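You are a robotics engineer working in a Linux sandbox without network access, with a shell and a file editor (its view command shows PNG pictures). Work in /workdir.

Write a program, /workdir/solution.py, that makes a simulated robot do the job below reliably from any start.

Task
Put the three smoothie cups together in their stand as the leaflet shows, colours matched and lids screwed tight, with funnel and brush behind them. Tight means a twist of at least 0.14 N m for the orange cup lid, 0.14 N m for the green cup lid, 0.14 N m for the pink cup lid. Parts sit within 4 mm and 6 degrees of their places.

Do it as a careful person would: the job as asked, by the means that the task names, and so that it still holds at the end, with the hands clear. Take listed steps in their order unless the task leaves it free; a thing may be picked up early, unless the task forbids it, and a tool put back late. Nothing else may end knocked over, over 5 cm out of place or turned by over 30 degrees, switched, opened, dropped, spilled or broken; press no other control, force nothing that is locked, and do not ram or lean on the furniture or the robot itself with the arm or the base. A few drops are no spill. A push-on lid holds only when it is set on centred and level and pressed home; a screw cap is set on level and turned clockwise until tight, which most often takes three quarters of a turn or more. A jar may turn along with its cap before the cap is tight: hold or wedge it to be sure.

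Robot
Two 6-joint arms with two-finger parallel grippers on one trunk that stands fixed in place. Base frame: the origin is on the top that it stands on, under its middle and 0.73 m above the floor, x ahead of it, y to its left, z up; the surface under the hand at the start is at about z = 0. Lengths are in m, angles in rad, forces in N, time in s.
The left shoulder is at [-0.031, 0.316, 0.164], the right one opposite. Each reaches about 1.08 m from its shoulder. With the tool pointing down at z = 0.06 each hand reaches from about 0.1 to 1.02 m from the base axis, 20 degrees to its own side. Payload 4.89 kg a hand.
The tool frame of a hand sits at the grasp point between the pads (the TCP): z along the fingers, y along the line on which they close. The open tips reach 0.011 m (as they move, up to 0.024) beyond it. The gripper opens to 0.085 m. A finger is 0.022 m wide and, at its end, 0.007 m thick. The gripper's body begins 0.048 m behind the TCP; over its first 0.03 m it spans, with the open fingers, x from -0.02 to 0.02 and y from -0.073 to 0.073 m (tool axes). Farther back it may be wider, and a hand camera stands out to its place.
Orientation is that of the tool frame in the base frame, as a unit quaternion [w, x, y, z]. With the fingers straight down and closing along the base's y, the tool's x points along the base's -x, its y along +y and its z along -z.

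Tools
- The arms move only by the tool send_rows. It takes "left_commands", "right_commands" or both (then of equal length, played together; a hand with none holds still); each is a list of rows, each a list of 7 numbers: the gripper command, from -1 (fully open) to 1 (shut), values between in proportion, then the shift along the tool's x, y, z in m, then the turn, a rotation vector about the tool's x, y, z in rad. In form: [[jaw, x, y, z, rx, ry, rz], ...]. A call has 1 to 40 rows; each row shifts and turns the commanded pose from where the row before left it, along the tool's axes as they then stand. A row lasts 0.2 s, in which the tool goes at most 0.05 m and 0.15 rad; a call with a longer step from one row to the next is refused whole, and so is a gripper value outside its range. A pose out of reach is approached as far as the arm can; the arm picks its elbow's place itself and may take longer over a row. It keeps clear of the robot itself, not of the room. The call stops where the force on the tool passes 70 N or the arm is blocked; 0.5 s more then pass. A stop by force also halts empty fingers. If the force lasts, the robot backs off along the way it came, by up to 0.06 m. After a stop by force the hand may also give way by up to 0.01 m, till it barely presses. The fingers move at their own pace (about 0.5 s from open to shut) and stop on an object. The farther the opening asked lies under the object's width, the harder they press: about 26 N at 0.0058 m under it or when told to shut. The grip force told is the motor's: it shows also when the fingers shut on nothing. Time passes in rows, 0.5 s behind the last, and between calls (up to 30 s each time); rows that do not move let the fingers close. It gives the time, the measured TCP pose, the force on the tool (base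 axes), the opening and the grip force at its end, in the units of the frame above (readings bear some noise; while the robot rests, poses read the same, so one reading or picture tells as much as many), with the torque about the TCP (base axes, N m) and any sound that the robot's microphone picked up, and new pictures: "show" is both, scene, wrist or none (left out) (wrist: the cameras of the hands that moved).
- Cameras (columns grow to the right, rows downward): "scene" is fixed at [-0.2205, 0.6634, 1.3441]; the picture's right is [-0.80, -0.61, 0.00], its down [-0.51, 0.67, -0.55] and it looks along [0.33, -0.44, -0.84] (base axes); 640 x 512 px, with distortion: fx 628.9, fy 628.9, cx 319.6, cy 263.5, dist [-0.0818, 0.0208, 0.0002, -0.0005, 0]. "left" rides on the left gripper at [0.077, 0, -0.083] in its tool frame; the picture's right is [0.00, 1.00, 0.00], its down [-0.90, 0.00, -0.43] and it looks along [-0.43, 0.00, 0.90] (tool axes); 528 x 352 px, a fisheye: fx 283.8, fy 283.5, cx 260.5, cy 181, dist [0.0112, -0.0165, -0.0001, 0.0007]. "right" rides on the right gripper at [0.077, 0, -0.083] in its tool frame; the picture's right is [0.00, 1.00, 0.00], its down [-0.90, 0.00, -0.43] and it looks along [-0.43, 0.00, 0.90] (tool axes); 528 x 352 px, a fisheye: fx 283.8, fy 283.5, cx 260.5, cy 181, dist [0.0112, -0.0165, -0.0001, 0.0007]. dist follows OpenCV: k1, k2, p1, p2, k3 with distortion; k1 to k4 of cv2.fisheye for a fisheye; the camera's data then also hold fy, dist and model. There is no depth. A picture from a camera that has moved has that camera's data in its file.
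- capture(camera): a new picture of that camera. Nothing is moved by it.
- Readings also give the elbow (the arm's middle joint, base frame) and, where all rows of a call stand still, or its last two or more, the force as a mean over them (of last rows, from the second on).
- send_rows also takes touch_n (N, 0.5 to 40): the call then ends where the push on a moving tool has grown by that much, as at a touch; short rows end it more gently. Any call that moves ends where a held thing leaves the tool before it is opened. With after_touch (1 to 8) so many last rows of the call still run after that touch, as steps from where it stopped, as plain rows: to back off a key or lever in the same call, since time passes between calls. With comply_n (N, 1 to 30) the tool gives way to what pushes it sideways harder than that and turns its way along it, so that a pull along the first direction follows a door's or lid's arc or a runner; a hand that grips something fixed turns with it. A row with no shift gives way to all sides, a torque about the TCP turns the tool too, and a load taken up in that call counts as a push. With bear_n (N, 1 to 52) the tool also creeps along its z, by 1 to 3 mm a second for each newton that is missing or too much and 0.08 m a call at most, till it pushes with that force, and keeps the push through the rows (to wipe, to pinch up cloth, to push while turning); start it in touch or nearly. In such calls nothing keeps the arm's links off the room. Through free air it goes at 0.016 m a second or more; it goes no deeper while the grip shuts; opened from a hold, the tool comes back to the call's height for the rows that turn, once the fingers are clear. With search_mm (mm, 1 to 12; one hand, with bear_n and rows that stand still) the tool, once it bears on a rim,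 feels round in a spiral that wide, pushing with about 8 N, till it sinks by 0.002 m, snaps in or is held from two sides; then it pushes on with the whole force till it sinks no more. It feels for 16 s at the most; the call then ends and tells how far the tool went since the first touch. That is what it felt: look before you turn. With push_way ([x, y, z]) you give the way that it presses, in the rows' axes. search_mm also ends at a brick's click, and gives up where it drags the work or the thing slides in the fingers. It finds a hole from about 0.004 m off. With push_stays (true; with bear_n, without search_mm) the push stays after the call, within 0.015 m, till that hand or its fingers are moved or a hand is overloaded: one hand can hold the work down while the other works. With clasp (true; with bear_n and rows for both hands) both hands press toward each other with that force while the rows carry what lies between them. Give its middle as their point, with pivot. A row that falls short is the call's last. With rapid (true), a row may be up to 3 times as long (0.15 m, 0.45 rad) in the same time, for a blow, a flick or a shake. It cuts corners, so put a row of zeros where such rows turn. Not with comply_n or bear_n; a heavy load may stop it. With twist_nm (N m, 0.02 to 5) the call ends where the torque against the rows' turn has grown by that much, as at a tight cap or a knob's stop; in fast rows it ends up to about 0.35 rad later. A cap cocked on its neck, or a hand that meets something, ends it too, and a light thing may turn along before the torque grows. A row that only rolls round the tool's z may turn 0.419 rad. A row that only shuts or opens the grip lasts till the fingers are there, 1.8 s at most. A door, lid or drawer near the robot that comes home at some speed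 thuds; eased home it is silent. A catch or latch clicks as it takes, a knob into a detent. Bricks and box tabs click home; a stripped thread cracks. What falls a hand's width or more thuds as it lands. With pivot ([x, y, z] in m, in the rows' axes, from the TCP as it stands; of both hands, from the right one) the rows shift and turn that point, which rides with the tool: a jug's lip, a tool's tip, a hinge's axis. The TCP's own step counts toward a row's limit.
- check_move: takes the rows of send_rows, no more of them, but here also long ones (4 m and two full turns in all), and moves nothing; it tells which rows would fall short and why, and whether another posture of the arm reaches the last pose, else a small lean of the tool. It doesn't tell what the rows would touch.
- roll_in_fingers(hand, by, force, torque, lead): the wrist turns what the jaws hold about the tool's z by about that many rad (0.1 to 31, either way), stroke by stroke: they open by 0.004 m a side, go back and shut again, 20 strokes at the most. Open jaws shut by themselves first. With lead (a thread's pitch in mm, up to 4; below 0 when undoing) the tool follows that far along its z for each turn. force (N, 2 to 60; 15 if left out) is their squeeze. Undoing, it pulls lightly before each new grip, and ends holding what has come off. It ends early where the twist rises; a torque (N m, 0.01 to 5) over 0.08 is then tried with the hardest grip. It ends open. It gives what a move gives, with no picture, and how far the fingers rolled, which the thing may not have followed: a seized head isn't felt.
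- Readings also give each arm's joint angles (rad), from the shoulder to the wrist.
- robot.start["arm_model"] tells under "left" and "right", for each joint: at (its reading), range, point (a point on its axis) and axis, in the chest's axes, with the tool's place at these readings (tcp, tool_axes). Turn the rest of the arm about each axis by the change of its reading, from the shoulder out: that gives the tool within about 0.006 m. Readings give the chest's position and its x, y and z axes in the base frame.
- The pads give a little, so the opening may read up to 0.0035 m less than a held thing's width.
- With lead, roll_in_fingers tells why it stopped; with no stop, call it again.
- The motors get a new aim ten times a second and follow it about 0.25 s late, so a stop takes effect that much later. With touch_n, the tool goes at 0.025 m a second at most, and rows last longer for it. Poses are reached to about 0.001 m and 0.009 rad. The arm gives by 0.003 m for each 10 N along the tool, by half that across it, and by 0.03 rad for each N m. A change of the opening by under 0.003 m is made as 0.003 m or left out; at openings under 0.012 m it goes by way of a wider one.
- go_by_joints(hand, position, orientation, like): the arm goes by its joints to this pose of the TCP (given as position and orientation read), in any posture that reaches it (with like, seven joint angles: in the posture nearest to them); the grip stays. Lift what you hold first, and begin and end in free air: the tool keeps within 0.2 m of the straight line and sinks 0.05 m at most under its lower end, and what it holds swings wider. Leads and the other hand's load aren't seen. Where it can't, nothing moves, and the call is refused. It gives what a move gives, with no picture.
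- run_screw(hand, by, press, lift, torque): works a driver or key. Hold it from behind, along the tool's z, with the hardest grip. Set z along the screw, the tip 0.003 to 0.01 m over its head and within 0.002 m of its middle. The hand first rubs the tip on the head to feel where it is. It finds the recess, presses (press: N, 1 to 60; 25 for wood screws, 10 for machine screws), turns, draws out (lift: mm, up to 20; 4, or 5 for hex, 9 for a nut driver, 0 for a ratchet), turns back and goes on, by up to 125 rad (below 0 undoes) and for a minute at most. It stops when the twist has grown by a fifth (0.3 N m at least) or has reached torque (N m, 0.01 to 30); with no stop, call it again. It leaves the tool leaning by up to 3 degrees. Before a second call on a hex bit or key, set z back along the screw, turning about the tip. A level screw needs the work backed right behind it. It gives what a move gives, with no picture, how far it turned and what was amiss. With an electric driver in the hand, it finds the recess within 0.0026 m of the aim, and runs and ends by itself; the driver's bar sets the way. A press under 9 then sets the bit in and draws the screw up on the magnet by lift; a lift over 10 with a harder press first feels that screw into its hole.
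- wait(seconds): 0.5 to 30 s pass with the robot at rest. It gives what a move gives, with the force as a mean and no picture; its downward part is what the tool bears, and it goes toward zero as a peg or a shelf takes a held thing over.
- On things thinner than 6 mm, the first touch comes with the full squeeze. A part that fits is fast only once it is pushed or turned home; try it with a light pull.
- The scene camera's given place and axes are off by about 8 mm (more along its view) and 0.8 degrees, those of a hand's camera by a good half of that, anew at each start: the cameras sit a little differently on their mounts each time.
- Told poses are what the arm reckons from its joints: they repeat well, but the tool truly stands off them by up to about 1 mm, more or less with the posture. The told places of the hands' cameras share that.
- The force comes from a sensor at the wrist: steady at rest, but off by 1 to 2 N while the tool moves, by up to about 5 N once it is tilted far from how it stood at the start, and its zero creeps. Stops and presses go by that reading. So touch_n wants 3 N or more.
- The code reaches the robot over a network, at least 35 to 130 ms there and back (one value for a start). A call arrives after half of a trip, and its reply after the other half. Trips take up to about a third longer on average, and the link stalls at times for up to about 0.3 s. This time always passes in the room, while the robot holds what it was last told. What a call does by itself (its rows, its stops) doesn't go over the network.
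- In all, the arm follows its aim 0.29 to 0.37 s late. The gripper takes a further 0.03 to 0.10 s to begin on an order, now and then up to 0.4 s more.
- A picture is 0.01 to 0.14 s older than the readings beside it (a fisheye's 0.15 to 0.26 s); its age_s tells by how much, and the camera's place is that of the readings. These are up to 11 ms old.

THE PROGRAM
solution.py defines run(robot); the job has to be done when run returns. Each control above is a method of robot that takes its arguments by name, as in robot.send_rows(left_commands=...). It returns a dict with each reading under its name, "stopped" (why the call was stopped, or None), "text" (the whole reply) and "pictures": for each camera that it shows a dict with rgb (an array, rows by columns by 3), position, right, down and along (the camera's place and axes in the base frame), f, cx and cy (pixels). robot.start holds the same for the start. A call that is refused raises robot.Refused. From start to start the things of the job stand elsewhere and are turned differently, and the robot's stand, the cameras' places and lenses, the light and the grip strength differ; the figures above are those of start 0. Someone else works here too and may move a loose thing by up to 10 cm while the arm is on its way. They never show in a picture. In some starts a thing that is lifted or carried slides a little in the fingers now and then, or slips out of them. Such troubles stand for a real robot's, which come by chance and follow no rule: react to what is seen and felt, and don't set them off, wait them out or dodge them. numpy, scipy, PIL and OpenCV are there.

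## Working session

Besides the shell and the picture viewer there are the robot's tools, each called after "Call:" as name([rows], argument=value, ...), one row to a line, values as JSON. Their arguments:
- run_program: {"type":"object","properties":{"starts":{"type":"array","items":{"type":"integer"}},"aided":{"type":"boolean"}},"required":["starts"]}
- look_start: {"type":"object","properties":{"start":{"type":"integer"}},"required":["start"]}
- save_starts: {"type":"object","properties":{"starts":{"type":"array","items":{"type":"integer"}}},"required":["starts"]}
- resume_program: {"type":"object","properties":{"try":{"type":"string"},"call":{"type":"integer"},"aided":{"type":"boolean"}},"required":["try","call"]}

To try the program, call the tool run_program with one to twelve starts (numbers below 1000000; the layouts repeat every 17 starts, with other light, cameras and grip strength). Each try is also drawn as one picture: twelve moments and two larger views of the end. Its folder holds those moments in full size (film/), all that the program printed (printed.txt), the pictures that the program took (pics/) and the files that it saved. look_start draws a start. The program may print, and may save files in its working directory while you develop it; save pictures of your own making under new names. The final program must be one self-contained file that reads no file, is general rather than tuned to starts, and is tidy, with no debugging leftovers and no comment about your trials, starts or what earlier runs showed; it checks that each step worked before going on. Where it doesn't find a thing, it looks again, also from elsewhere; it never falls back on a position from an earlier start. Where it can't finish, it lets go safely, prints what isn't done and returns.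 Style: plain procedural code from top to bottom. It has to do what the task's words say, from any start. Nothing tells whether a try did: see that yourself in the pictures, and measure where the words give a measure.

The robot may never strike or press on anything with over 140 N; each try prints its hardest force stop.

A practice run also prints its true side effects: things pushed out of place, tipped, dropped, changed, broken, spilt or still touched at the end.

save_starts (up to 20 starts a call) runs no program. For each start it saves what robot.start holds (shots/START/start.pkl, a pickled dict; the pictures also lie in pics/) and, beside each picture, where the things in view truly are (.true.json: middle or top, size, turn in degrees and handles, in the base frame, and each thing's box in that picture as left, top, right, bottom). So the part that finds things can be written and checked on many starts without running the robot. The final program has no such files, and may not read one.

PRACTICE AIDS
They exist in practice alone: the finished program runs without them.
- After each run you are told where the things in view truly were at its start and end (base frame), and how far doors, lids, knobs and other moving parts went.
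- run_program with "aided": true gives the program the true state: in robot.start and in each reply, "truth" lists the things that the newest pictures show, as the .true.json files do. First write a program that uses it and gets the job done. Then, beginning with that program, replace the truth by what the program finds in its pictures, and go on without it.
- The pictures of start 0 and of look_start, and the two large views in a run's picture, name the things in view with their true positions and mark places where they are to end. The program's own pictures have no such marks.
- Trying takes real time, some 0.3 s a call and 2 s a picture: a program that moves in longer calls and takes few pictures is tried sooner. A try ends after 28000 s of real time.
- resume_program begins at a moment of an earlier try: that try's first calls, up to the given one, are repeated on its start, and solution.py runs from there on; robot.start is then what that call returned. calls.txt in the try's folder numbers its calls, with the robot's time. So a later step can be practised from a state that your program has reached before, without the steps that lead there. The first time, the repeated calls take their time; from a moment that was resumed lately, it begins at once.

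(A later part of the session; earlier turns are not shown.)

```bash
cd /workdir && cat src/f_move.py src/g_task.py
```

```text
# ---------------------------------------------------------------- moving

def take_readings(reply):
    for hand in HANDS:
        w, x, y, z = reply[hand + '_orientation']
        arms[hand].update(pose=(np.array(reply[hand + '_position']), Rotation.from_quat([x, y, z, w]).as_matrix()),
                          opening=reply[hand + '_finger_gap'], force=np.array(reply[hand + '_force']))


def send(robot, hand, poses, **options):
    """Leads the tool through these poses, one row each. Returns whether it got to the last one."""
    arm = arms[hand]
    for first in range(0, len(poses), 40):
        chunk = [arm['aim'], *poses[first:first + 40]]
        rows = [[1 - 2 * arm['gap'] / OPEN, *(R0.T @ (p1 - p0)), *Rotation.from_matrix(R0.T @ R1).as_rotvec()]
                for (p0, R0), (p1, R1) in zip(chunk, chunk[1:])]
        reply = robot.send_rows(**{hand + '_commands': np.array(rows).tolist()}, **options)
        take_readings(reply)
        (p, R), (goal_p, goal_R) = arm['pose'], chunk[-1]
        miss = max(np.linalg.norm(p - goal_p), 0.35 * Rotation.from_matrix(R.T @ goal_R).magnitude())
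        arm['stopped'] = bool(reply['stopped'])
        arm['aim'] = arm['pose'] if arm['stopped'] or miss > 0.004 else chunk[-1]
        if arm['stopped'] or miss > 0.01:
            return False
    return True


def move_straight(robot, hand, p, R=None, step=0.025, **options):
    p0, R0 = arms[hand]['aim']
    turn = Rotation.from_matrix(R0.T @ (R0 if R is None else R)).as_rotvec()
    rows = int(max(np.linalg.norm(p - p0) / step, np.linalg.norm(turn) / 0.12)) + 1
    poses = [(p0 + t * (p - p0), R0 @ Rotation.from_rotvec(t * turn).as_matrix()) for t in np.arange(1, rows + 1) / rows]
    return send(robot, hand, poses, **options)


def move_by(robot, hand, shift, **options):
    return move_straight(robot, hand, arms[hand]['aim'][0] + shift, **options)


def follow(robot, hand, path):
    p, R, _ = arm_frames(hand, path[1:])
    return send(robot, hand, list(zip(p, R)))


def set_gap(robot, hand, gap):
    arms[hand]['gap'] = gap
    send(robot, hand, [arms[hand]['aim']] * 2)


def look(robot, hand, gap=None):
    """Sets the fingers, lets the hand come to rest and returns the view of its camera."""
    set_gap(robot, hand, arms[hand]['gap'] if gap is None else gap)
    view = make_view(hand, robot.capture(camera=hand)['pictures'][hand])
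    arms[hand]['aim'] = view['p'], view['R']
    return view


def travel(robot, hand, goal):
    """Takes the hand to these joint angles. Returns whether it got there.

    A load goes round the other arm where it can; otherwise that arm makes way first.
    """
    arm, tubes = arms[hand], obstacles()
    if not np.isfinite(goal).all():
        return False
    gap, load = arm['gap'], None
    if arm['load']:
        gap, load = arm['opening'], load_balls(arm['load'][0], *arm['load'][1])
        if ball_distance(*arm_balls(hand, goal, gap, load), *other_arm_balls(hand)) > 0.04:
            path = find_route(hand, joints_now(hand), goal, gap, tubes, load, other_arm_balls(hand))
            if path is not None:
                return follow(robot, hand, path)
    path = find_route(hand, joints_now(hand), goal, gap, tubes, load)
    aside = None if path is None else parking_route(OTHER[hand], np.vstack([path[::2], goal]), tubes)
    return aside is not None and follow(robot, OTHER[hand], aside) and follow(robot, hand, path)


def withdraw(robot):
    """Raises both empty hands and takes them back to their own sides."""
    for hand in (*HANDS, HANDS[0]):
        path = route_to_any(hand, rest_postures(hand, obstacles()), obstacles())
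        if path is not None:
            follow(robot, hand, path)


def look_from(robot, hand, p, R):
    """The view with the empty hand at this pose, in a list; an empty list if it can't go there."""
    goal = solve_joints(hand, p, R)
    if spare_room(hand, goal[None], OPEN, obstacles(), TRAVEL_MARGIN)[0] > 0 and travel(robot, hand, goal):
        return [look(robot, hand, OPEN)]
    return []


def look_at(robot, point, distance, hands=HANDS, yaw=None):
    """A view of this point from above, near this yaw if one is given, in a list; an empty list if there is none."""
    options, tubes = [], obstacles()
    for hand in hands:
        low, high = pan_range(hand, tubes, joints_now(hand)[0])
        for pitch in (-0.45, -0.2, 0.05, -0.7):
            for more in (0, 0.05, 0.1):
                R = tool_down(YAWS, pitch + 0 * YAWS)
                p = point - R @ (CAMERA_AT + (distance + more) * CAMERA_AXES[:, 2])
                q = solve_joints(hand, p, R)
                cost = 0.1 * np.abs(q - joints_now(hand)).sum(1) + 5 * more + np.linalg.norm(point - arms[hand]['base'])
                cost += abs(pitch + 0.3) + (0 if yaw is None else 2 - 2 * np.cos(YAWS - yaw))
                clear = (spare_room(hand, q, OPEN, tubes, TRAVEL_MARGIN) > 0) & (q[:, 0] > low) & (q[:, 0] < high)
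                options += [(cost[i], hand, p[i], R[i]) for i in np.flatnonzero(clear)]
    around = point + 0.03 * heading(YAWS[::4])
    for _, hand, p, R in sorted(options, key=lambda option: option[0])[:25]:
        if visible(view_from(hand, p, R), around, ()).all() and (views := look_from(robot, hand, p, R)):
            return views
    return []


# ---------------------------------------------------------------- finding the things

# How well colour and outline have to fit for a part to count as found.
SURE = {'cup': 0.18, 'grid': 0.3, 'lid': 0.4, 'funnel': 0.3, 'straw': 0.25, 'brush': 0.28, 'lying cup': 0.62}
LOOKOUTS = [np.array([x, y, 0.02]) for x in (0.12, 0.26, 0.4) for y in np.arange(-0.58, 0.75, 0.16)]


def spot_part(views, name, centre, radius, enough=1.0):
    """Notes a loose part's place if the views show it within this circle. Returns how sure they are, and where."""
    thing = things[name]
    fit, foot = find_part(views, name, centre, radius)
    sure, axis = fit / SURE[thing['kind']], UP
    if thing['kind'] == 'cup' and sure < 1:
        fit, *pose = find_lying_cup(views, name, centre, radius)
        if fit / SURE['lying cup'] > sure:
            sure, (foot, axis) = fit / SURE['lying cup'], pose
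    if sure >= enough:
        thing.update(foot=foot, axis=axis)
        if thing['kind'] in THIN:
            thing['foot'] = thing['holder'] = fit_holder(best_views(views, foot + 0.1 * UP, 3) or views, name)
    return sure, foot


def still_there(view, name):
    """Refines the place of a loose part. Returns whether the view shows it where it was."""
    return spot_part([view], name, things[name]['foot'], 0.012, enough=0.75)[0] >= 0.75


def look_for(robot, names, near, views, radius):
    """Finds these parts in the views, else from above doubtful places, else all over the table. Returns whether it did."""

    def covered(point):
        return any(unit(camera_of(view)[0] - point)[2] > 0.9 for view in best_views(views, point, len(views)))

    places = [near * [1, 1, 0]] + sorted(LOOKOUTS, key=lambda point: 0.4 * covered(point) + np.linalg.norm(point - near))
    visited = []
    while True:
        for name in names:
            if things[name]['foot'] is None and views:
                sure, foot = spot_part(views, name, near, radius)
                if 0.55 < sure < 1:
                    places.insert(0, foot)
        places = [place for place in places if all(np.linalg.norm(place - other) > 0.04 for other in visited)]
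        found = all(things[name]['foot'] is not None for name in names)
        if found or not places:
            return found
        near, radius = places[0], 0.22
        visited.append(near)
        views = look_at(robot, near, 0.32)


def survey(robot):
    """Finds the stand, the cameras' seats, the leaflet and the parts. Returns the rings' colours, or None.

    Until the tall things are known, the hands stay high and the shoulders don't swing over the trays.
    """
    scene.update(floor=0.18, leaflet=(0.44, 0.1, 0.4))
    for hand in HANDS:
        arms[hand]['least_pan'] = min(joints_now(hand)[0], 0) - 0.1
    views = []
    for hand, out in (('left', 1), ('right', -1)):
        for x, y, z, yaw, pitch in ((0.4, 0.24, 0.35, 0, -0.6), (0.36, 0.25, 0.36, 1.57, -0.2), (0.38, 0.2, 0.34, -1.3, -0.2)):
            views += look_from(robot, hand, np.array([x, out * y, z]), tool_down(out * yaw, pitch))
    for y in (0.1, -0.05, 0.25, -0.2, 0.4):
        if calibrate(views) > 0.5:
            break
        views += look_at(robot, np.array([0.3, y, 0.03]), 0.32)
    else:
        return None
    for hand, out in (('right', -1), ('left', 1)):
        for yaw in (-2.6, -0.7, 1.2):
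            views += look_at(robot, on_stand((0, 0), 0.03), 0.28, [hand], out * yaw)
    if calibrate(views) < 0.5:
        return None
    find_leaflet(views)
    for hand in HANDS:
        arms[hand]['least_pan'] = -np.pi
    found = look_for(robot, list(things), on_stand((0, 0), 0), views, 1)
    scene['floor'] = 0
    return ring_colours(views) if found else None


def find_again(robot, name, near, view):
    """Searches for a part that isn't where it was thought to be. Returns whether it was found."""
    things[name].update(foot=None, seated=False)
    scene['floor'] = 0.13
    found = look_for(robot, [name], near, [view], 0.13)
    scene['floor'] = 0
    return found


# ---------------------------------------------------------------- taking and placing

# Where a part is held while its seat is looked at: (back, aside) from the seat.
BESIDE_SEAT = ((0.055, 0.055), (0.055, -0.055), (0, 0.07), (0, -0.07), (-0.055, 0.055), (-0.055, -0.055),
               (0.08, 0), (-0.08, 0), (0.1, 0.06), (0.1, -0.06), (0.16, 0))


def holding(hand, kind):
    return abs(arms[hand]['opening'] - GRIP[kind][0]) < 0.004


def let_go(robot, hand, gap, rise):
    arms[hand]['load'] = None
    set_gap(robot, hand, gap)
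    move_by(robot, hand, rise * UP)


def release(robot, hand):
    """Opens the fingers just enough to free the held part, and raises them above it."""
    kind = arms[hand]['load'][0]
    let_go(robot, hand, release_gap(kind), hover_rise(kind))


def lower_to_touch(robot, hand):
    """Lowers the held part straight down until it rests on something."""
    p, R = arms[hand]['aim']
    move_by(robot, hand, -(p + R @ arms[hand]['load'][1][0])[2] * UP, step=0.005, touch_n=5)


def take(robot, name, hand, pitch, yaw):
    """Picks a part up. Returns whether the hand holds it; if not, the part's place has been looked up anew."""
    thing, arm = things[name], arms[hand]
    kind, foot = thing['kind'], thing['foot']
    hold, gap, rise = nominal_hold(kind, pitch), pick_gap(kind, foot), hover_rise(kind, thing['axis'])
    p, R = tool_poses(hold, foot, thing['axis'], yaw)
    arm['gap'] = min(arm['gap'], gap)
    if not travel(robot, hand, solve_joints(hand, p + rise * UP, R)):
        return False
    view = look(robot, hand, gap)
    if not still_there(view, name):
        find_again(robot, name, foot, view)
        return False
    for other, neighbour in things.items():
        if neighbour['foot'] is not None and not neighbour['seated'] and 0.02 < np.linalg.norm(neighbour['foot'] - foot) < 0.14:
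            spot_part([view], other, neighbour['foot'], 0.012)
    foot = thing['foot']
    p, R = tool_poses(hold, foot, thing['axis'], yaw)
    way_down = solve_joints(hand, p + np.linspace(0, rise, 4)[:, None] * UP, R)
    if spare_room(hand, way_down, gap, obstacles([name]), WORK_MARGIN).min() < 0:
        return False
    if move_straight(robot, hand, p + rise * UP, R) and move_straight(robot, hand, p, step=0.015):
        view = look(robot, hand, 0)
        if holding(hand, kind):
            arm['load'] = kind, gripped_hold(view, name)
            move_by(robot, hand, first_lift(kind, foot))
            if holding(hand, kind) and not arm['stopped']:
                thing['foot'] = None
                return True
    let_go(robot, hand, gap, rise)
    find_again(robot, name, foot, look(robot, hand))
    return False


def seat_of(name):
    """Where a part's foot belongs: on its place in the stand, or on the part that it goes onto."""
    thing = things[name]
    below = things[thing['onto']]['foot'] if thing['onto'] else on_stand(thing['place'], 0)
    return np.array([below[0], below[1], SEATED[thing['kind']]])


def sight_seat(views, name):
    """Refines from these views where a part has to go. Returns whether they show its seat."""
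    seen = refit_stand(views)
    return refit_seated(views, things[name]['onto']) if things[name]['onto'] else seen


def view_seat(robot, name, hand, yaw):
    """Carries a part to where the camera sees its seat beside it, and returns that view; None if there is none."""
    kind, hold = arms[hand]['load']
    for back, aside in BESIDE_SEAT:
        centre = seat_of(name) * [1, 1, 0]
        p, R = tool_poses(hold, centre + 0.215 * UP - back * heading(yaw) + aside * heading(yaw + np.pi / 2), UP, yaw)
        goal, load = solve_joints(hand, p, R), load_balls(kind, *hold)
        if spare_room(hand, goal[None], GRIP[kind][0], obstacles(), TRAVEL_MARGIN, load, other_arm_balls(hand))[0] < 0:
            continue
        if visible(view_from(hand, p, R), centre + ENTRY[kind] * UP + 0.033 * heading(YAWS), ()).mean() < 0.7:
            continue
        arrived = travel(robot, hand, goal)
        if not holding(hand, kind):
            return None
        if arrived:
            view = look(robot, hand)
            if sight_seat([view], name):
                return view
    return None


def lower(robot, hand, target, depth, yaw):
    """Lowers the held part into a seat this deep, feeling for the opening if it lands on the rim. Returns whether it is in."""
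    arm = arms[hand]
    kind, hold = arm['load']
    p, R = tool_poses(hold, target, UP, yaw)
    move_straight(robot, hand, p + (depth + 0.008) * UP, R)
    for feel in (False, True):
        if feel:
            send(robot, hand, [arm['aim']] * 3, bear_n=6, search_mm=5, push_way=(-hold[1]).tolist())
            arm['aim'] = arm['pose']
        move_by(robot, hand, min(p[2] - 0.006 - arm['aim'][0][2], -0.001) * UP, step=0.005, touch_n=5)
        if not holding(hand, kind):
            return False
        if arm['pose'][0][2] - p[2] < np.clip(depth / 2, 0.004, 0.016):
            return True
    move_by(robot, hand, (p[2] + depth + 0.02 - arm['aim'][0][2]) * UP)
    return False


def put_in_seat(robot, name, hand, yaw):
    """Brings the held part into its seat, looking anew if it doesn't go in. Returns whether it is in."""
    arm, kind = arms[hand], things[name]['kind']
    depth = ENTRY[kind] - SEATED[kind]
    for _ in range(3):
        first = view_seat(robot, name, hand, yaw)
        if not holding(hand, kind):
            return False
        views = [] if first is None else [first]
        if views:
            arm['load'] = kind, carried_hold(views, kind, arm['load'][1])
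        p, R = tool_poses(arm['load'][1], seat_of(name), UP, yaw)
        arrived = travel(robot, hand, solve_joints(hand, p + (depth + 0.02) * UP, R))
        views.append(look(robot, hand))
        if not holding(hand, kind):
            return False
        if arrived and (sight_seat(views, name) or first is not None):
            arm['load'] = kind, carried_hold(views, kind, arm['load'][1])
            if lower(robot, hand, seat_of(name), depth, yaw):
                return True
    return False


def set_down(robot, name, hand, foot, yaw):
    """Stands the held part at a free place, or back in its holder, and lets go."""
    arm, kind = arms[hand], things[name]['kind']
    depth = 0.045 if kind in THIN else 0
    p, R = tool_poses(arm['load'][1], foot, UP, yaw)
    if travel(robot, hand, solve_joints(hand, p + (depth + 0.02) * UP, R)):
        view = look(robot, hand)
        if holding(hand, kind):
            arm['load'] = kind, carried_hold([view], kind, arm['load'][1])
            lower(robot, hand, foot, depth, yaw)
    elif holding(hand, kind):
        lower_to_touch(robot, hand)
    release(robot, hand)


def pick_up(robot, name, target, depth, failed):
    """Takes a part in a way that also suits its target, preferring ways that haven't failed. Returns that way, or None."""
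    before = things[name]['foot']
    way, aside = plan_transfer(name, target, depth, failed)
    if way is None:
        withdraw(robot)
        way, aside = plan_transfer(name, target, depth, failed)
    if way is None:
        return None
    follow(robot, OTHER[way[0]], aside)
    if take(robot, name, *way[:3]):
        return way
    if things[name]['foot'] is not None and np.linalg.norm(things[name]['foot'] - before) < 0.003:
        failed.append(way[:3])
    return None


def free_spots(name):
    """Level places where a part can be stood: those that the cups and the funnel have left."""
    spots = [thing['home'] for thing in things.values() if thing['kind'] in ('cup', 'funnel')]
    return [spot for spot in spots if tube_distance(spot[None] + 0.01 * UP, obstacles([name]))[0] > 0.04]


def shift_part(robot, name, spots):
    """Stands a part upright at one of these spots. Returns whether it stands there."""
    thing, failed = things[name], []
    for spot in spots * 3:
        if thing['foot'] is not None and transfer_options(name, spot, 0, obstacles([name])):
            way = pick_up(robot, name, spot, 0, failed)
            if way:
                set_down(robot, name, way[0], spot, way[3])
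                if not find_again(robot, name, spot, look(robot, way[0])):
                    return False
                if level_distance(thing['foot'], spot) < 0.03 and not lying(thing['axis']):
                    return True
    return False


def seat_part(robot, name):
    """Moves a part into its seat and checks that it is there. Returns the hand that did it, or None."""
    thing, failed = things[name], []
    kind = thing['kind']
    for _ in range(7):
        if thing['foot'] is None or lying(thing['axis']) and not shift_part(robot, name, free_spots(name)):
            return None
        start = thing['foot']
        way = pick_up(robot, name, seat_of(name), ENTRY[kind] - SEATED[kind], failed)
        if way is None:
            continue
        hand, _, take_yaw, give_yaw = way
        if put_in_seat(robot, name, hand, give_yaw):
            release(robot, hand)
            thing.update(foot=seat_of(name), seated=True)
            if check_seated(robot, name, [look(robot, hand)]):
                return hand
            if find_again(robot, name, seat_of(name), look(robot, hand)):
                continue
            thing.update(foot=seat_of(name), seated=True)
            return hand
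        if holding(hand, kind):
            set_down(robot, name, hand, start, take_yaw)
            failed.append(way[:3])
        else:
            let_go(robot, hand, pick_gap(kind, start), hover_rise(kind))
        find_again(robot, name, arms[hand]['pose'][0], look(robot, hand))
    return None


def check_seated(robot, name, views):
    """Whether these views, or else new ones from other sides, show a part in its seat."""
    for yaw in (None, 0.0, 2.1, -2.1):
        if yaw is not None:
            views = look_at(robot, things[name]['foot'] + height_of(things[name]['kind']) * UP, 0.2, yaw=yaw)
        if views:
            refit_stand(views)
            if refit_seated(views, name):
                return True
    return False


def free_grids(robot, last_cup):
    """Moves to a free spot each grid that an arm could no longer get at with the last cup in the stand."""
    cup = part_tubes('cup', seat_of(last_cup))
    target, depth = on_stand(RINGS[1], SEATED['grid']), ENTRY['grid'] - SEATED['grid']

    def within_reach(name, foot):
        here, things[name]['foot'] = things[name]['foot'], foot
        options = transfer_options(name, target, depth, obstacles([name, last_cup]) + cup, pan=0.3)
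        things[name]['foot'] = here
        return bool(options)

    for name in GRIDS:
        if not within_reach(name, things[name]['foot']):
            shift_part(robot, name, [spot for spot in free_spots(name) if within_reach(name, spot)])


# ---------------------------------------------------------------- screwing

TWIST, PRESS, LEAD, LID_HOME = 0.22, 35, 0.004, 0.118


def press(robot, hand, force, rest):
    """Moves the tool up or down until it bears down with about this force beyond the reading at rest."""
    for _ in range(5):
        missing = force - (arms[hand]['force'][2] - rest)
        if abs(missing) < 5:
            break
        move_by(robot, hand, -0.0003 * missing * UP, step=0.005)


def twist(robot, hand, angle, step):
    """Turns the tool clockwise, sinking with the thread, until the twist has grown. Returns how far it turned."""
    p, R = arms[hand]['aim']
    before = solve_joints(hand, *arms[hand]['pose'])[5]
    poses = [(p - a * LEAD / (2 * np.pi) * UP, R @ Rotation.from_rotvec(a * UP).as_matrix()) for a in np.arange(step, angle, step)]
    send(robot, hand, poses, twist_nm=TWIST)
    return SIDE[hand] * (solve_joints(hand, *arms[hand]['pose'])[5] - before)


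def screw_lid(robot, name, hand):
    """Screws a lid tight, pressing it so that the cup doesn't turn along. Returns whether it is tight and down."""
    thing, arm = things[name], arms[hand]
    for _ in range(6):
        knob = thing['foot'] - tool_down(0.0) @ nominal_hold('lid', 0.0)[0] - 0.002 * UP
        goal = solve_joints(hand, knob + 0.035 * UP, tool_down(0.0))
        goal[5] = -2.8 * SIDE[hand]
        if not travel(robot, hand, goal):
            return False
        before = thing['foot']
        sight_lid(look(robot, hand, 0.06), name)
        knob = knob + thing['foot'] - before
        move_straight(robot, hand, knob, arm_frames(hand, goal)[1], step=0.012)
        set_gap(robot, hand, 0)
        tight, rest = False, arm['force'][2]
        if holding(hand, 'lid'):
            press(robot, hand, PRESS, rest)
            turned = twist(robot, hand, 5.6, 0.149)
            while arm['stopped'] and turned < 5.1 and not tight:
                press(robot, hand, PRESS + 3, rest)
                more = twist(robot, hand, 0.54, 0.035)
                turned, tight = turned + more, arm['stopped'] and more < 0.2
            press(robot, hand, 0, rest)
        let_go(robot, hand, 0.06, hover_rise('lid'))
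        if sight_lid(look(robot, hand), name) and tight:
            return thing['foot'][2] < LID_HOME + 0.0025
    return False


def sight_lid(view, name):
    """Refines the place and the height of a lid on its cup. Returns whether it was seen there."""
    refit_stand([view])
    foot, _, share = fit_pose([view], 'lid', things[name]['foot'], np.eye(3), [0.004, 0.004, 0.005, 0, 0, 0], obstacles([name]))
    if share > 0.45:
        things[name]['foot'] = foot
    return share > 0.45


# ---------------------------------------------------------------- the job

GRIDS = ('first grid', 'second grid', 'third grid')


def prepare(robot):
    """Sets up the arms and the list of parts, in the order in which they are best told apart."""
    for hand in HANDS:
        arms[hand] = dict(base=np.array(robot.start['chest position']) + robot.start['arm_model'][hand]['point'][0],
                          lens=robot.start['pictures'][hand], mount=np.zeros(6), gap=OPEN, load=None)
    take_readings(robot.start)
    for arm in arms.values():
        arm['aim'] = arm['pose']
    parts = [(f'{colour} {kind}', kind, colour) for kind in ('lid', 'straw', 'cup') for colour in COLOURS]
    parts += [('brush', 'brush', 'white'), ('funnel', 'funnel', 'white')] + [(name, 'grid', 'white') for name in GRIDS]
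    for name, kind, colour in parts:
        things[name] = dict(kind=kind, colour=colour, foot=None, axis=UP, seated=False, place=None, onto=None, loose=kind == 'lid')


def assemble(robot, colours):
    """Follows the leaflet step by step, up to the first step that fails."""
    for thing in things.values():
        thing['home'] = thing['foot']
    for name, place in (('funnel', PEG), ('brush', SOCKET)):
        things[name]['place'] = place
        if not seat_part(robot, name):
            return
    for colour, ring in reversed(list(zip(colours, RINGS))):
        things[f'{colour} cup']['place'] = ring
        if ring == RINGS[0]:
            free_grids(robot, f'{colour} cup')
        if not seat_part(robot, f'{colour} cup'):
            return
    empty = [f'{colour} cup' for colour in colours]
    for name in GRIDS:
        for cup in empty:
            things[name]['onto'] = cup
            if seat_part(robot, name):
                empty.remove(cup)
                break
        else:
            return
    for colour in colours:
        name = f'{colour} lid'
        things[name]['onto'] = f'{colour} cup'
        hand = seat_part(robot, name)
        if not hand or not screw_lid(robot, name, hand):
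            return
        things[name]['loose'] = False
    for colour in colours:
        things[f'{colour} straw']['onto'] = f'{colour} lid'
        if not seat_part(robot, f'{colour} straw'):
            return


def inspect(robot):
    """Takes a last look at the parts that show from above."""
    views = look_at(robot, on_stand((0, 0), 0.12), 0.3)
    for name, thing in things.items():
        if thing['seated'] and thing['kind'] not in ('cup', 'grid'):
            thing['seated'] = check_seated(robot, name, views)


def run(robot):
    prepare(robot)
    try:
        colours = survey(robot)
        if colours:
            assemble(robot, colours)
            inspect(robot)
    except robot.Refused as refusal:
        print('A move was refused:', refusal)
        for hand in HANDS:
            if arms[hand]['load']:
                lower_to_touch(robot, hand)
                release(robot, hand)
    withdraw(robot)
    undone = [f'{name} not in place' for name, thing in things.items() if not thing['seated']]
    undone += [f'{name} not tight' for name, thing in things.items() if thing['loose']]
    print('Not done: ' + ', '.join(undone) if undone else 'All parts are in place and the lids are tight.')
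```

```bash
cd /workdir && cat src/d_see.py src/e_parts.py
```

```text
# ---------------------------------------------------------------- cameras

CAMERA_AT = np.array([0.077, 0, -0.083])
CAMERA_AXES = Rotation.from_euler('zy', [np.pi / 2, -np.arcsin(0.43)]).as_matrix()


def view_from(hand, p, R):
    """The view that a hand's camera has with the tool at this pose, as yet without a picture."""
    balls = arm_balls(hand, solve_joints(hand, p, R), arms[hand]['opening']), other_arm_balls(hand)
    load = []
    if arms[hand]['load']:
        kind, (foot, axis) = arms[hand]['load']
        load = part_tubes(kind, p + R @ foot, R @ axis)
    return dict(hand=hand, p=p, R=R, balls=[np.concatenate(part) for part in zip(*balls)], load=load)


def make_view(hand, picture):
    axes = Rotation.from_matrix(np.column_stack([picture[key] for key in ('right', 'down', 'along')])).as_matrix()
    view = view_from(hand, arms[hand]['pose'][0], axes @ CAMERA_AXES.T)
    view['image'] = cv2.GaussianBlur(picture['rgb'].astype(np.float32), (0, 0), 0.6)
    view['colours'] = colour_shares(view['image'])
    return view


def ramp(x, low, high):
    return np.clip((x - low) / (high - low), 0, 1)


def colour_shares(image):
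    """How orange, green, pink and white each pixel is, from 0 to 1."""
    red, blue = (np.log((image[..., i] + 8) / (image[..., 1] + 8)) for i in (0, 2))
    light = image.mean(-1) / np.median(image)
    return np.stack([ramp(red, 0.33, 0.5) * ramp(blue, 0, -0.2), ramp(red, -0.05, -0.25) * ramp(blue, -0.1, -0.3),
                     ramp(red, 0.25, 0.45) * ramp(blue, 0, 0.15),
                     ramp(np.hypot(red, blue), 0.24, 0.12) * ramp(light, 0.7, 1.1)], -1).astype(np.float32)


def camera_of(view, mount=None):
    """The camera's place and axes; mount is how far it sits off its nominal place on the hand."""
    mount = arms[view['hand']]['mount'] if mount is None else mount
    axes = view['R'] @ CAMERA_AXES
    return view['p'] + view['R'] @ CAMERA_AT + axes @ mount[:3], axes @ Rotation.from_rotvec(mount[3:]).as_matrix()


def project(view, points, mount=None):
    lens = arms[view['hand']]['lens']
    place, axes = camera_of(view, mount)
    ray = (points - place) @ axes
    across = np.hypot(ray[..., 0], ray[..., 1]) + 1e-9
    angle = np.minimum(np.arctan2(across, ray[..., 2]), 1.6)
    bent = angle * np.polyval([*lens['dist'][::-1], 1], angle ** 2)
    return ray[..., :2] * (bent / across)[..., None] * [lens['f'], lens['fy']] + [lens['cx'], lens['cy']]


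def sample(image, pixels, how=cv2.INTER_LINEAR):
    return cv2.remap(image, np.array(pixels, np.float32, ndmin=3), None, how).reshape(pixels.shape[:-1] + image.shape[2:])


def arm_depth(view):
    """For each pixel, how far the camera sees before an arm is in the way."""
    place, axes = camera_of(view)
    lens = arms[view['hand']]['lens']
    depth = np.zeros(lens['rgb'].shape[:2], np.float32)
    cv2.circle(depth, (int(lens['cx']), int(lens['cy'])), int(1.05 * lens['f']), 9.0, -1)
    centres, radii = view['balls']
    distance = np.linalg.norm(centres - place, axis=1)
    for i in np.argsort(-distance):
        if (centres[i] - place) @ axes[:, 2] > 0 and distance[i] > radii[i] + 0.02:
            rim = (radii[i] + 0.002) * heading(np.arange(12) * np.pi / 6) @ upright_frame(unit(centres[i] - place)).T
            cv2.fillConvexPoly(depth, project(view, centres[i] + rim).astype(np.int32), distance[i] - radii[i])
    depth[:4], depth[-4:], depth[:, :4], depth[:, -4:] = 0, 0, 0, 0
    return depth


def in_sight(view, points, pixels):
    """Whether these points are inside the picture and not behind an arm."""
    if 'depth' not in view:
        view['depth'] = arm_depth(view)
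    return sample(view['depth'], pixels, cv2.INTER_NEAREST) > np.linalg.norm(points - camera_of(view)[0], axis=-1)


def hidden(eye, points, tubes):
    """Whether the line of sight from the eye to each point runs through one of the tubes."""
    steps = np.minimum(0.002 * np.cumsum(1.12 ** np.arange(22))[:, None], np.linalg.norm(eye - points, axis=1))
    return (tube_distance(points + steps[..., None] * unit(eye - points), tubes) < -0.0004).any(0)


def visible(view, points, tubes):
    return in_sight(view, points, project(view, points)) & ~hidden(camera_of(view)[0], points, [*tubes, *view['load']])


# ---------------------------------------------------------------- fitting outlines

# Edges: circles (height, radius, shade) and upright walls (from height, to height, radius).
# The shade is 1 where the inside is lighter than the outside, -1 where it is darker, 0 where that depends.
CIRCLES = {'cup': [(0.115, 0.033, 0), (0.115, 0.03, -1), (0.0915, 0.0255, -1), (0.001, 0.029, 0)],
           'lying cup': [(0.115, 0.033, 0), (0.075, 0.0335, 0), (0.051, 0.0335, 0), (0.012, 0.0292, 0), (0.001, 0.029, 0)],
           'grid': [(0.004, 0.0285, 1), (0.004, 0.0234, -1), (0.032, 0.011, 0), (0.0313, 0.0077, -1)],
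           'lid': [(0.0383, 0.0216, 0), (0.0362, 0.0061, -1), (0.0162, 0.037, 0), (0.002, 0.037, 0)],
           'funnel': [(0.054, 0.029, 0), (0.054, 0.026, -1)],
           'straw': [(0.172, 0.0055, 0), (0.172, 0.004, -1), (0, 0.0055, 0)],
           'brush': [(0.154, 0.005, 0), (0.1142, 0.005, 1), (0, 0.0058, 0)],
           'holder': [(0.045, 0.011, 1), (0.045, 0.0063, -1), (0.003, 0.016, 1)],
           'ring': [(0.041, 0.038, 1), (0.041, 0.0302, -1)], 'dot': [(0.0154, 0.0072, 0)],
           'peg': [(0.042, 0.0131, 1)], 'socket': [(0.051, 0.014, 1), (0.051, 0.0064, -1)]}
WALLS = {'cup': [(0.08, 0.112, 0.0325)], 'grid': [(0.008, 0.03, 0.011)],
         'lying cup': [(0.08, 0.112, 0.0325), (0.053, 0.073, 0.0335), (0.003, 0.04, 0.0297)],
         'straw': [(0.003, 0.17, 0.0056)], 'brush': [(0.003, 0.085, 0.0059), (0.116, 0.152, 0.005)]}
DOTS = tuple((along, -0.065) for along, _ in RINGS)
ON_STAND = [('ring', at) for at in RINGS] + [('dot', at) for at in DOTS] + [('peg', PEG), ('socket', SOCKET)]


def outline_of(kind, eye):
    """The edges of a part or of the stand that show from this eye, in the thing's own frame.

    Each row holds a point, the edge's direction, the outward direction and the shade.
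    """
    rows = []
    for piece, (u, v) in ON_STAND if kind == 'stand' else [(kind, (0, 0))]:
        for z, radius, shade in CIRCLES[piece]:
            out = heading(np.linspace(0, 2 * np.pi, int(26 + 900 * radius), endpoint=False))
            rows.append(np.column_stack([[v, u, z] + radius * out, np.cross(UP, out), out, np.full(len(out), shade)]))
    for low, high, radius in WALLS.get(kind, ()):
        z = np.linspace(low, high, 10)[:, None]
        for side in (-1, 1) if np.hypot(*eye[:2]) > 1.5 * radius else ():
            out = heading(np.arctan2(eye[1], eye[0]) + side * np.arccos(radius / np.hypot(*eye[:2])))
            rows.append(np.hstack([radius * out + z * UP, np.tile([*UP, *out, 0], (len(z), 1))]))
    rows = np.vstack(rows)
    return rows[~hidden(eye, rows[:, :3], stand_tubes((0, 0, 0)) if kind == 'stand' else part_tubes(kind, 0 * UP))]


def drawn_outline(view, kind, origin, frame, tubes):
    """The visible points of a thing at this pose: in its own frame, in pixels, their outward normals and shades."""
    outline = outline_of(kind, (camera_of(view)[0] - origin) @ frame)
    outline = outline[visible(view, origin + outline[:, :3] @ frame.T, tubes)]
    points, tangents, outward = (outline[:, i:i + 3] @ frame.T for i in (0, 3, 6))
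    pixels = project(view, origin + points)
    normals = unit(project(view, origin + points + 1e-4 * tangents) - pixels)[:, ::-1] * [1, -1]
    normals *= np.sign(np.sum(normals * (project(view, origin + points + 1e-4 * outward) - pixels), 1))[:, None]
    return outline[:, :3], pixels, normals, outline[:, 9]


def find_edges(view, kind, origin, frame, span, tubes=()):
    """The outline's points that have an edge within span pixels, those edges' pixels and normals, and the number tried."""
    points, pixels, normals, shades = drawn_outline(view, kind, origin, frame, tubes)
    if not len(points):
        return points, pixels, normals, 0
    offsets = np.arange(-span - 0.75, span + 0.8, 0.25)
    across = pixels[:, None] + offsets[:, None] * normals[:, None]
    profile = sum(sample(view['image'], across + side * normals[:, None, ::-1] * [1, -1], cv2.INTER_CUBIC)
                  for side in (-1, 0, 1)) / 3
    step, offsets = profile[:, :-4] - profile[:, 4:], offsets[3:-3]
    strength = np.linalg.norm(step, axis=2) * (shades[:, None] * step.sum(2) >= 0)
    before, peak, after = strength[:, :-2], strength[:, 1:-1], strength[:, 2:]
    rating = peak * (peak > before) * (peak >= after) * np.exp(-0.5 * (offsets / span) ** 2)
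    best = np.arange(len(points)), rating.argmax(1)
    offset = offsets[best[1]] + 0.125 * (before - after)[best] / np.minimum((before - 2 * peak + after)[best], -1e-6)
    found = rating[best] > 4
    return points[found], (pixels + offset[:, None] * normals)[found], normals[found], len(points)


def misses(view, edges, origin, frame, mount=None):
    """How many pixels each edge lies off the outline at this pose."""
    points, pixels, normals, _ = edges
    return np.sum((project(view, origin + points @ frame.T, mount) - pixels) * normals, 1)


def robust_fit(errors, start, spread, span):
    """The values near start, within about their spread, that make most of the pixel errors small."""
    free = np.diag(spread)[:, spread > 0]

    def cost(x):
        e = errors(free @ x) / max(0.4, 0.25 * span)
        return np.concatenate([np.sign(e) * np.sqrt(np.log1p(e ** 2)), 2 * x])

    return free @ least_squares(cost, start[spread > 0] / spread[spread > 0], max_nfev=12, xtol=1e-3).x


def edge_support(view, kind, origins, frames, tubes):
    """For each of many poses near the first, the summed clearness of the edges along the outline, and its length."""
    points, _, normals, shades = drawn_outline(view, kind, origins[0], frames[0], tubes)
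    if not len(points):
        return np.zeros((2, len(origins)))
    points = origins[:, None] + points @ np.swapaxes(frames, 1, 2)
    pixels = project(view, points)
    step = sample(view['image'], pixels - 1.3 * normals) - sample(view['image'], pixels + 1.3 * normals)
    strength = np.linalg.norm(step, axis=2) * (shades * step.sum(2) >= 0)
    seen = in_sight(view, points, pixels)
    return np.array([np.sum(seen * strength / (strength + 20), 1), seen.sum(1)])


def fit_pose(views, kind, origin, frame, reach, tubes=(), pivot=0.0):
    """Fits a thing to its edges in the views. Returns its origin, its frame and the share of its outline that was found.

    The reach is how far it may have shifted along its own axes, and turned about them at the height of the pivot.
    """
    reach, pivot = np.array(reach, float), pivot * UP

    def pose(x):
        turned = frame @ Rotation.from_rotvec(x[..., 3:]).as_matrix()
        return origin + x[..., :3] @ frame.T + (frame - turned) @ pivot, turned

    def refine(x):
        def errors(x):
            return np.concatenate([misses(view, e, *pose(x)) for view, e in zip(views, edges)])

        for span in (3, 2, 1.5):
            edges = [find_edges(view, kind, *pose(x), span, tubes) for view in views]
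            x = robust_fit(errors, x, reach, span)
        return x, np.sum(np.abs(errors(x)) < 0.9) / max(sum(e[3] for e in edges), 20)

    height, length = (0, 0.13) if kind == 'stand' else (height_of(kind), max(height_of(kind), 0.05))
    step = 0.007 * min(np.linalg.norm(camera_of(view)[0] - origin - 0.7 * height * frame[:, 2]) for view in views)
    counts = (reach * np.repeat([1, length], 3) / step).astype(int)
    while np.prod(2 * counts + 1) > 9000:
        counts[counts.argmax()] -= 1
    trials = np.stack(np.meshgrid(*[np.arange(-n, n + 1) * r / max(n, 1) for n, r in zip(counts, reach)]), -1).reshape(-1, 6)
    trials = np.vstack([np.zeros(6), trials])
    support, seen = sum(edge_support(view, kind, *pose(trials), tubes) for view in views)
    near, far = refine(trials[0]), refine(trials[np.argmax(support / (seen + 0.2 * seen[0] + 1))])
    x, share = far if far[1] > near[1] + 0.05 else near
    return (*pose(x), share)


# ---------------------------------------------------------------- the stand

CELL = 0.002


def table_cells(x_range, y_range):
    return np.stack(np.meshgrid(np.arange(*x_range, CELL), np.arange(*y_range, CELL), [0.0], indexing='ij'), -1)[:, :, 0]


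def stand_pose(stand):
    return np.array([stand[0], stand[1], 0]), Rotation.from_euler('z', stand[2]).as_matrix()


def shifted(layer, shift):
    """The map whose cells hold what the layer has that far (x, y) from them."""
    return cv2.warpAffine(layer, np.array([[1, 0, -shift[1] / CELL], [0, 1, -shift[0] / CELL]]), layer.shape[::-1])


def rim_map(view, cells, piece):
    """For each cell, how clearly the picture shows the rim of a ring or of the socket above it."""
    points = cells + CIRCLES[piece][0][0] * UP
    pixels = project(view, points)
    light = np.log(sample(view['image'], pixels).sum(-1) + 30)
    slope = np.stack(np.gradient(light), -1) * cv2.erode(in_sight(view, points, pixels).astype(np.uint8), None)[..., None]
    slope /= np.linalg.norm(slope, axis=-1, keepdims=True) + 0.03
    offsets = np.stack(np.mgrid[-22:23, -22:23], -1) * CELL
    distance = np.linalg.norm(offsets, axis=-1) + 1e-9
    score = 0
    for _, radius, shade in CIRCLES[piece]:
        weight = np.exp(-0.5 * ((distance - radius) / 0.0015) ** 2)
        kernel = -shade * offsets * (weight / weight.sum() / distance)[..., None]
        score = score + sum(cv2.filter2D(slope[..., i], -1, kernel[..., i]) for i in range(2)) / 2
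    return cv2.dilate(score, None)


def spot_stand(view):
    """How clearly one picture shows the empty stand, and where (x, y, angle)."""
    cells = table_cells((0.05, 0.6), (-0.5, 0.6))
    layers = [rim_map(view, cells, 'ring')] * 3 + [cv2.dilate(rim_map(view, cells, 'socket'), None)]
    best = 0, None
    for angle in np.arange(120) * np.pi / 60:
        score = sum(shifted(layer, on_stand(at, 0, (0, 0, angle))) for layer, at in zip(layers, (*RINGS, SOCKET))) / 4
        score = cv2.GaussianBlur(score, (0, 0), 1)
        if score.max() > best[0]:
            best = score.max(), np.array([*cells.reshape(-1, 3)[score.argmax(), :2], angle])
    return best


def calibrate(views):
    """Finds the stand and how each camera sits on its hand. Returns the share of the stand's outline that fits."""
    for view in views:
        if 'stand' not in view:
            view['stand'] = spot_stand(view)
    views = sorted((view for view in views if view['stand'][0] > 0.38), key=lambda view: -view['stand'][0])
    if not views:
        return 0
    first = views[0]['stand'][1]
    views = [view for view in views if np.linalg.norm(view['stand'][1][:2] - first[:2]) < 0.05]
    spread = np.array([0.1, 0.1, 0.4] + [0.012, 0.012, 0.012, 0.02, 0.02, 0.02] * 2)

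    def errors(x):
        mounts = dict(zip(HANDS, (x[3:9], x[9:])))
        return np.concatenate([misses(view, e, *stand_pose(first + x[:3]), mounts[view['hand']])
                               for view, e in zip(views, edges)])

    edges, x = [], np.zeros(15)
    for view in views:
        points, pixels, normals, _ = drawn_outline(view, 'stand', *stand_pose(view['stand'][1]), ())
        edges.append((points, pixels, normals, len(points)))
    for span in (20, 4, 2.5, 1.5, 1.5):
        x = robust_fit(errors, x, spread, span)
        arms['left']['mount'], arms['right']['mount'] = x[3:9], x[9:]
        edges = [find_edges(view, 'stand', *stand_pose(first + x[:3]), min(span, 4)) for view in views]
    for view in views:
        del view['depth']
    scene['stand'] = first + x[:3]
    return np.sum(np.abs(errors(x)) < 0.7) / sum(e[3] for e in edges)


# ---------------------------------------------------------------- the parts

TABLE = np.array([[0, 0.58], [-0.7, 0.82]])
TRAY_Z = 0.005
SHADES = COLOURS + ('white',)
# Where a part shows its colour: (height, inner radius, outer radius).
PATCHES = {'cup': [(0.02, 0, 0.028), (0.06, 0, 0.03), (0.11, 0, 0.032)],
           'lid': [(0.01, 0, 0.036), (0.03, 0, 0.036)],
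           'straw': [(0.06, 0, 0.005), (0.11, 0, 0.005), (0.16, 0, 0.005)],
           'brush': [(0.12, 0, 0.005), (0.135, 0, 0.005), (0.15, 0, 0.005)],
           'funnel': [(0.054, 0.025, 0.03)], 'grid': [(0.004, 0, 0.029), (0.004, 0.022, 0.029)]}


def colour_map(views, points):
    """The colour shares at these points, weighted toward the views that see them steeply and from near by."""
    total, weights = 0, 1
    for view in views:
        pixels, ray = project(view, points), camera_of(view)[0] - points
        weight = (in_sight(view, points, pixels) * np.maximum(ray[..., 2], 0) ** 2 / np.sum(ray ** 2, -1) ** 2.5)[..., None]
        total, weights = total + weight * sample(view['colours'], pixels), weights + weight
    return total / weights


def ring_mean(layer, inner, outer):
    distance = np.linalg.norm(np.mgrid[-25:26, -25:26], axis=0) * CELL
    ring = (distance >= inner) & (distance <= outer)
    return cv2.filter2D(layer, -1, ring / ring.sum())


def part_map(views, cells, name):
    """For each cell, how well the colours in the views fit this part standing upright there."""
    scores = []
    for z, inner, outer in PATCHES[things[name]['kind']]:
        layer = colour_map(views, cells + z * UP)[..., SHADES.index(things[name]['colour'])]
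        scores.append(ring_mean(layer, inner, outer) - ring_mean(layer, outer + 0.004, outer + 0.012))
    return (np.mean(scores, 0) + np.min(scores, 0)) / 2


def vacant(cells, name):
    """The cells where nothing else is known to stand."""
    free = (leaflet_distance(cells) > 0.01) & (tube_distance(cells, stand_tubes(scene['stand'])) > 0)
    for other, thing in things.items():
        if other != name and thing['foot'] is not None:
            free &= level_distance(cells, thing['foot']) > 0.04
    return free


def best_views(views, point, count):
    """The views that show this point from nearest by."""
    views = [view for view in views if visible(view, point[None], ())[0]]
    return sorted(views, key=lambda view: np.linalg.norm(camera_of(view)[0] - point))[:count]


def fit_standing(views, name, foot, reach):
    """Fits a part that stands upright near this foot. Returns the share of its outline that was found, and its foot."""
    foot, _, share = fit_pose(views, things[name]['kind'], foot, np.eye(3), [reach, reach, 0, 0, 0, 0], obstacles([name]))
    return share, foot


def cells_round(centre, radius):
    return table_cells(*np.clip(centre[:2, None] + [-radius, radius], TABLE[:, :1], TABLE[:, 1:]))


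def level_distance(a, b):
    return np.linalg.norm((a - b)[..., :2], axis=-1)


def find_part(views, name, centre, radius):
    """How sure the views are of the likeliest place of a standing part within this circle, and its foot there."""
    kind = things[name]['kind']
    cells = cells_round(centre, radius + 0.05) + TRAY_Z * UP
    score = part_map(views, cells, name) * vacant(cells, name) * (level_distance(cells, centre) < radius)
    sure, foot = 0, None
    for _ in range(3):
        place, colour = cells.reshape(-1, 3)[score.argmax()], score.max()
        near = best_views(views, place + height_of(kind) * UP, 3)
        for level in (place, place - TRAY_Z * UP) if near and colour > sure else ():
            share, fitted = fit_standing(near, name, level, 0.008)
            if colour * share > sure:
                sure, foot = colour * share, fitted
        score[np.linalg.norm(cells - place, axis=-1) < 0.025] = 0
    return sure, foot


def find_lying_cup(views, name, centre, radius):
    """How sure the views are of a cup that lies on its side with its foot within this circle, its foot and its axis."""
    cells = cells_round(centre, radius + 0.13) + 0.035 * UP
    layer = colour_map(views, cells)[..., SHADES.index(things[name]['colour'])]
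    score = ring_mean(layer, 0, 0.05) * vacant(cells, name)
    best = 0, None, UP
    for _ in range(2):
        around = level_distance(cells, cells.reshape(-1, 3)[score.argmax()]) < 0.08
        patch = cells[around & (layer > 0.5)]
        near = best_views(views, patch.mean(0), 3) if len(patch) * CELL ** 2 > 0.003 else []
        for end in (-1, 1) if near else ():
            axis = end * np.linalg.eigh(np.cov(patch.T))[1][:, -1]
            frame = np.column_stack([UP, np.cross(axis, UP), axis])
            foot, frame, share = fit_pose(near, 'lying cup', patch.mean(0) - 0.0575 * axis, frame,
                                          [0.003, 0.008, 0.014, 0.25, 0, 0], obstacles([name]), 0.0575)
            if share > best[0] and level_distance(foot, centre) < radius:
                best = share, foot, frame[:, 2]
        score[around] = 0
    return best


def fit_holder(views, name):
    """Where the holder of a straw or of the brush stands."""
    kind, foot = things[name]['kind'], things[name]['foot'] * [1, 1, 0] + TRAY_Z * UP
    fitted, _, share = fit_pose(views, 'holder', foot, np.eye(3), [0.004, 0.004, 0, 0, 0, 0], part_tubes(kind, foot))
    return fitted if share > 0.5 else foot


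def fit_held(views, kind, hold, reach, pivot=0.0, tubes=()):
    """Fits a held part near its hold. Returns the share of its outline that was found, and the hold that fits."""
    p, R = views[-1]['p'], views[-1]['R']
    views = [dict(views[-1], image=view['image'], load=[]) for view in views]
    ahead = unit(np.cross([0, 1, 0], hold[1]))
    frame = np.column_stack([ahead, np.cross(hold[1], ahead), hold[1]])
    foot, frame, share = fit_pose(views, kind, p + R @ hold[0], R @ frame, reach, tubes, pivot)
    return share, (R.T @ (foot - p), R.T @ frame[:, 2])


def gripped_hold(view, name):
    """The hold on a part that has just been gripped where it stands."""
    kind, foot, axis = (things[name][key] for key in ('kind', 'foot', 'axis'))
    hold = view['R'].T @ (foot - view['p']), view['R'].T @ axis
    reach = [0, 0, 0, 0.025, 0.025, 0] if kind in THIN else [0.004, 0.004, 0, 0, 0, 0]
    share, fitted = fit_held([view], kind, hold, reach, 0, obstacles([name]))
    return fitted if share > 0.4 else hold


def carried_hold(views, kind, hold):
    """The hold as the views show it: as it was, unless a slide and tilt between the pads fit clearly better."""
    pivot = ((finger_reach(GRIP[kind][0]) - 0.011) * UP - hold[0]) @ hold[1]
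    kept = fit_held(views, kind, hold, [0.0005, 0.0005, 0, 0, 0.01, 0], pivot)
    slid = fit_held(views, kind, kept[1], [0 if kind in THIN else 0.003, 0.0003, 0.015, 0, 0.16, 0], pivot)
    return slid[1] if slid[0] > kept[0] + 0.1 else kept[1]


def move_stand(stand):
    """Gives the stand a new pose; what is seated in it goes along."""
    (old_origin, old_frame), (origin, frame) = stand_pose(scene['stand']), stand_pose(stand)
    for thing in things.values():
        if thing['seated']:
            thing['foot'] = origin + frame @ old_frame.T @ (thing['foot'] - old_origin)
    scene['stand'] = stand


def refit_stand(views):
    """Fits the stand where it was, or else wherever the last view shows it. Returns whether it was found."""
    before = scene['stand']
    for anywhere in (False, True):
        move_stand(spot_stand(views[-1])[1] if anywhere else before)
        reach = [0.012, 0.012, 0, 0, 0, 0.06]
        origin, frame, share = fit_pose(views, 'stand', *stand_pose(scene['stand']), reach, obstacles(['stand']))
        if share > (0.5 if anywhere else 0.38):
            move_stand(np.array([origin[0], origin[1], np.arctan2(frame[1, 0], frame[0, 0])]))
            return True
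    move_stand(before)
    return False


def refit_seated(views, name):
    """Fits a part in its seat. Returns whether it is there."""
    share, foot = fit_standing(views, name, things[name]['foot'], 0.004)
    if share > 0.45:
        things[name]['foot'] = foot
    return share > 0.45


def find_leaflet(views):
    """Narrows the room kept free for the leaflet down to where the front edge of its white foot is seen."""
    cells = table_cells((0.3, 0.66), (-0.6, 0.7))
    white = colour_map(views, cells)[..., 3]
    edge = cv2.blur(shifted(white, (0.02, 0)) - shifted(white, (-0.02, 0)), (int(0.42 / CELL), int(0.04 / CELL)))
    x, y, _ = cells.reshape(-1, 3)[edge.argmax()]
    if edge.max() > 0.5:
        scene['leaflet'] = x - 0.01, y, 0.225


def ring_colours(views):
    """The colour that each ring of the stand is marked with."""
    shares = colour_map(views, np.array([[on_stand(at, 0.015) for at in DOTS]]))[0, :, :3]
    return [COLOURS[i] for i in linear_sum_assignment(-shares)[1]]
```

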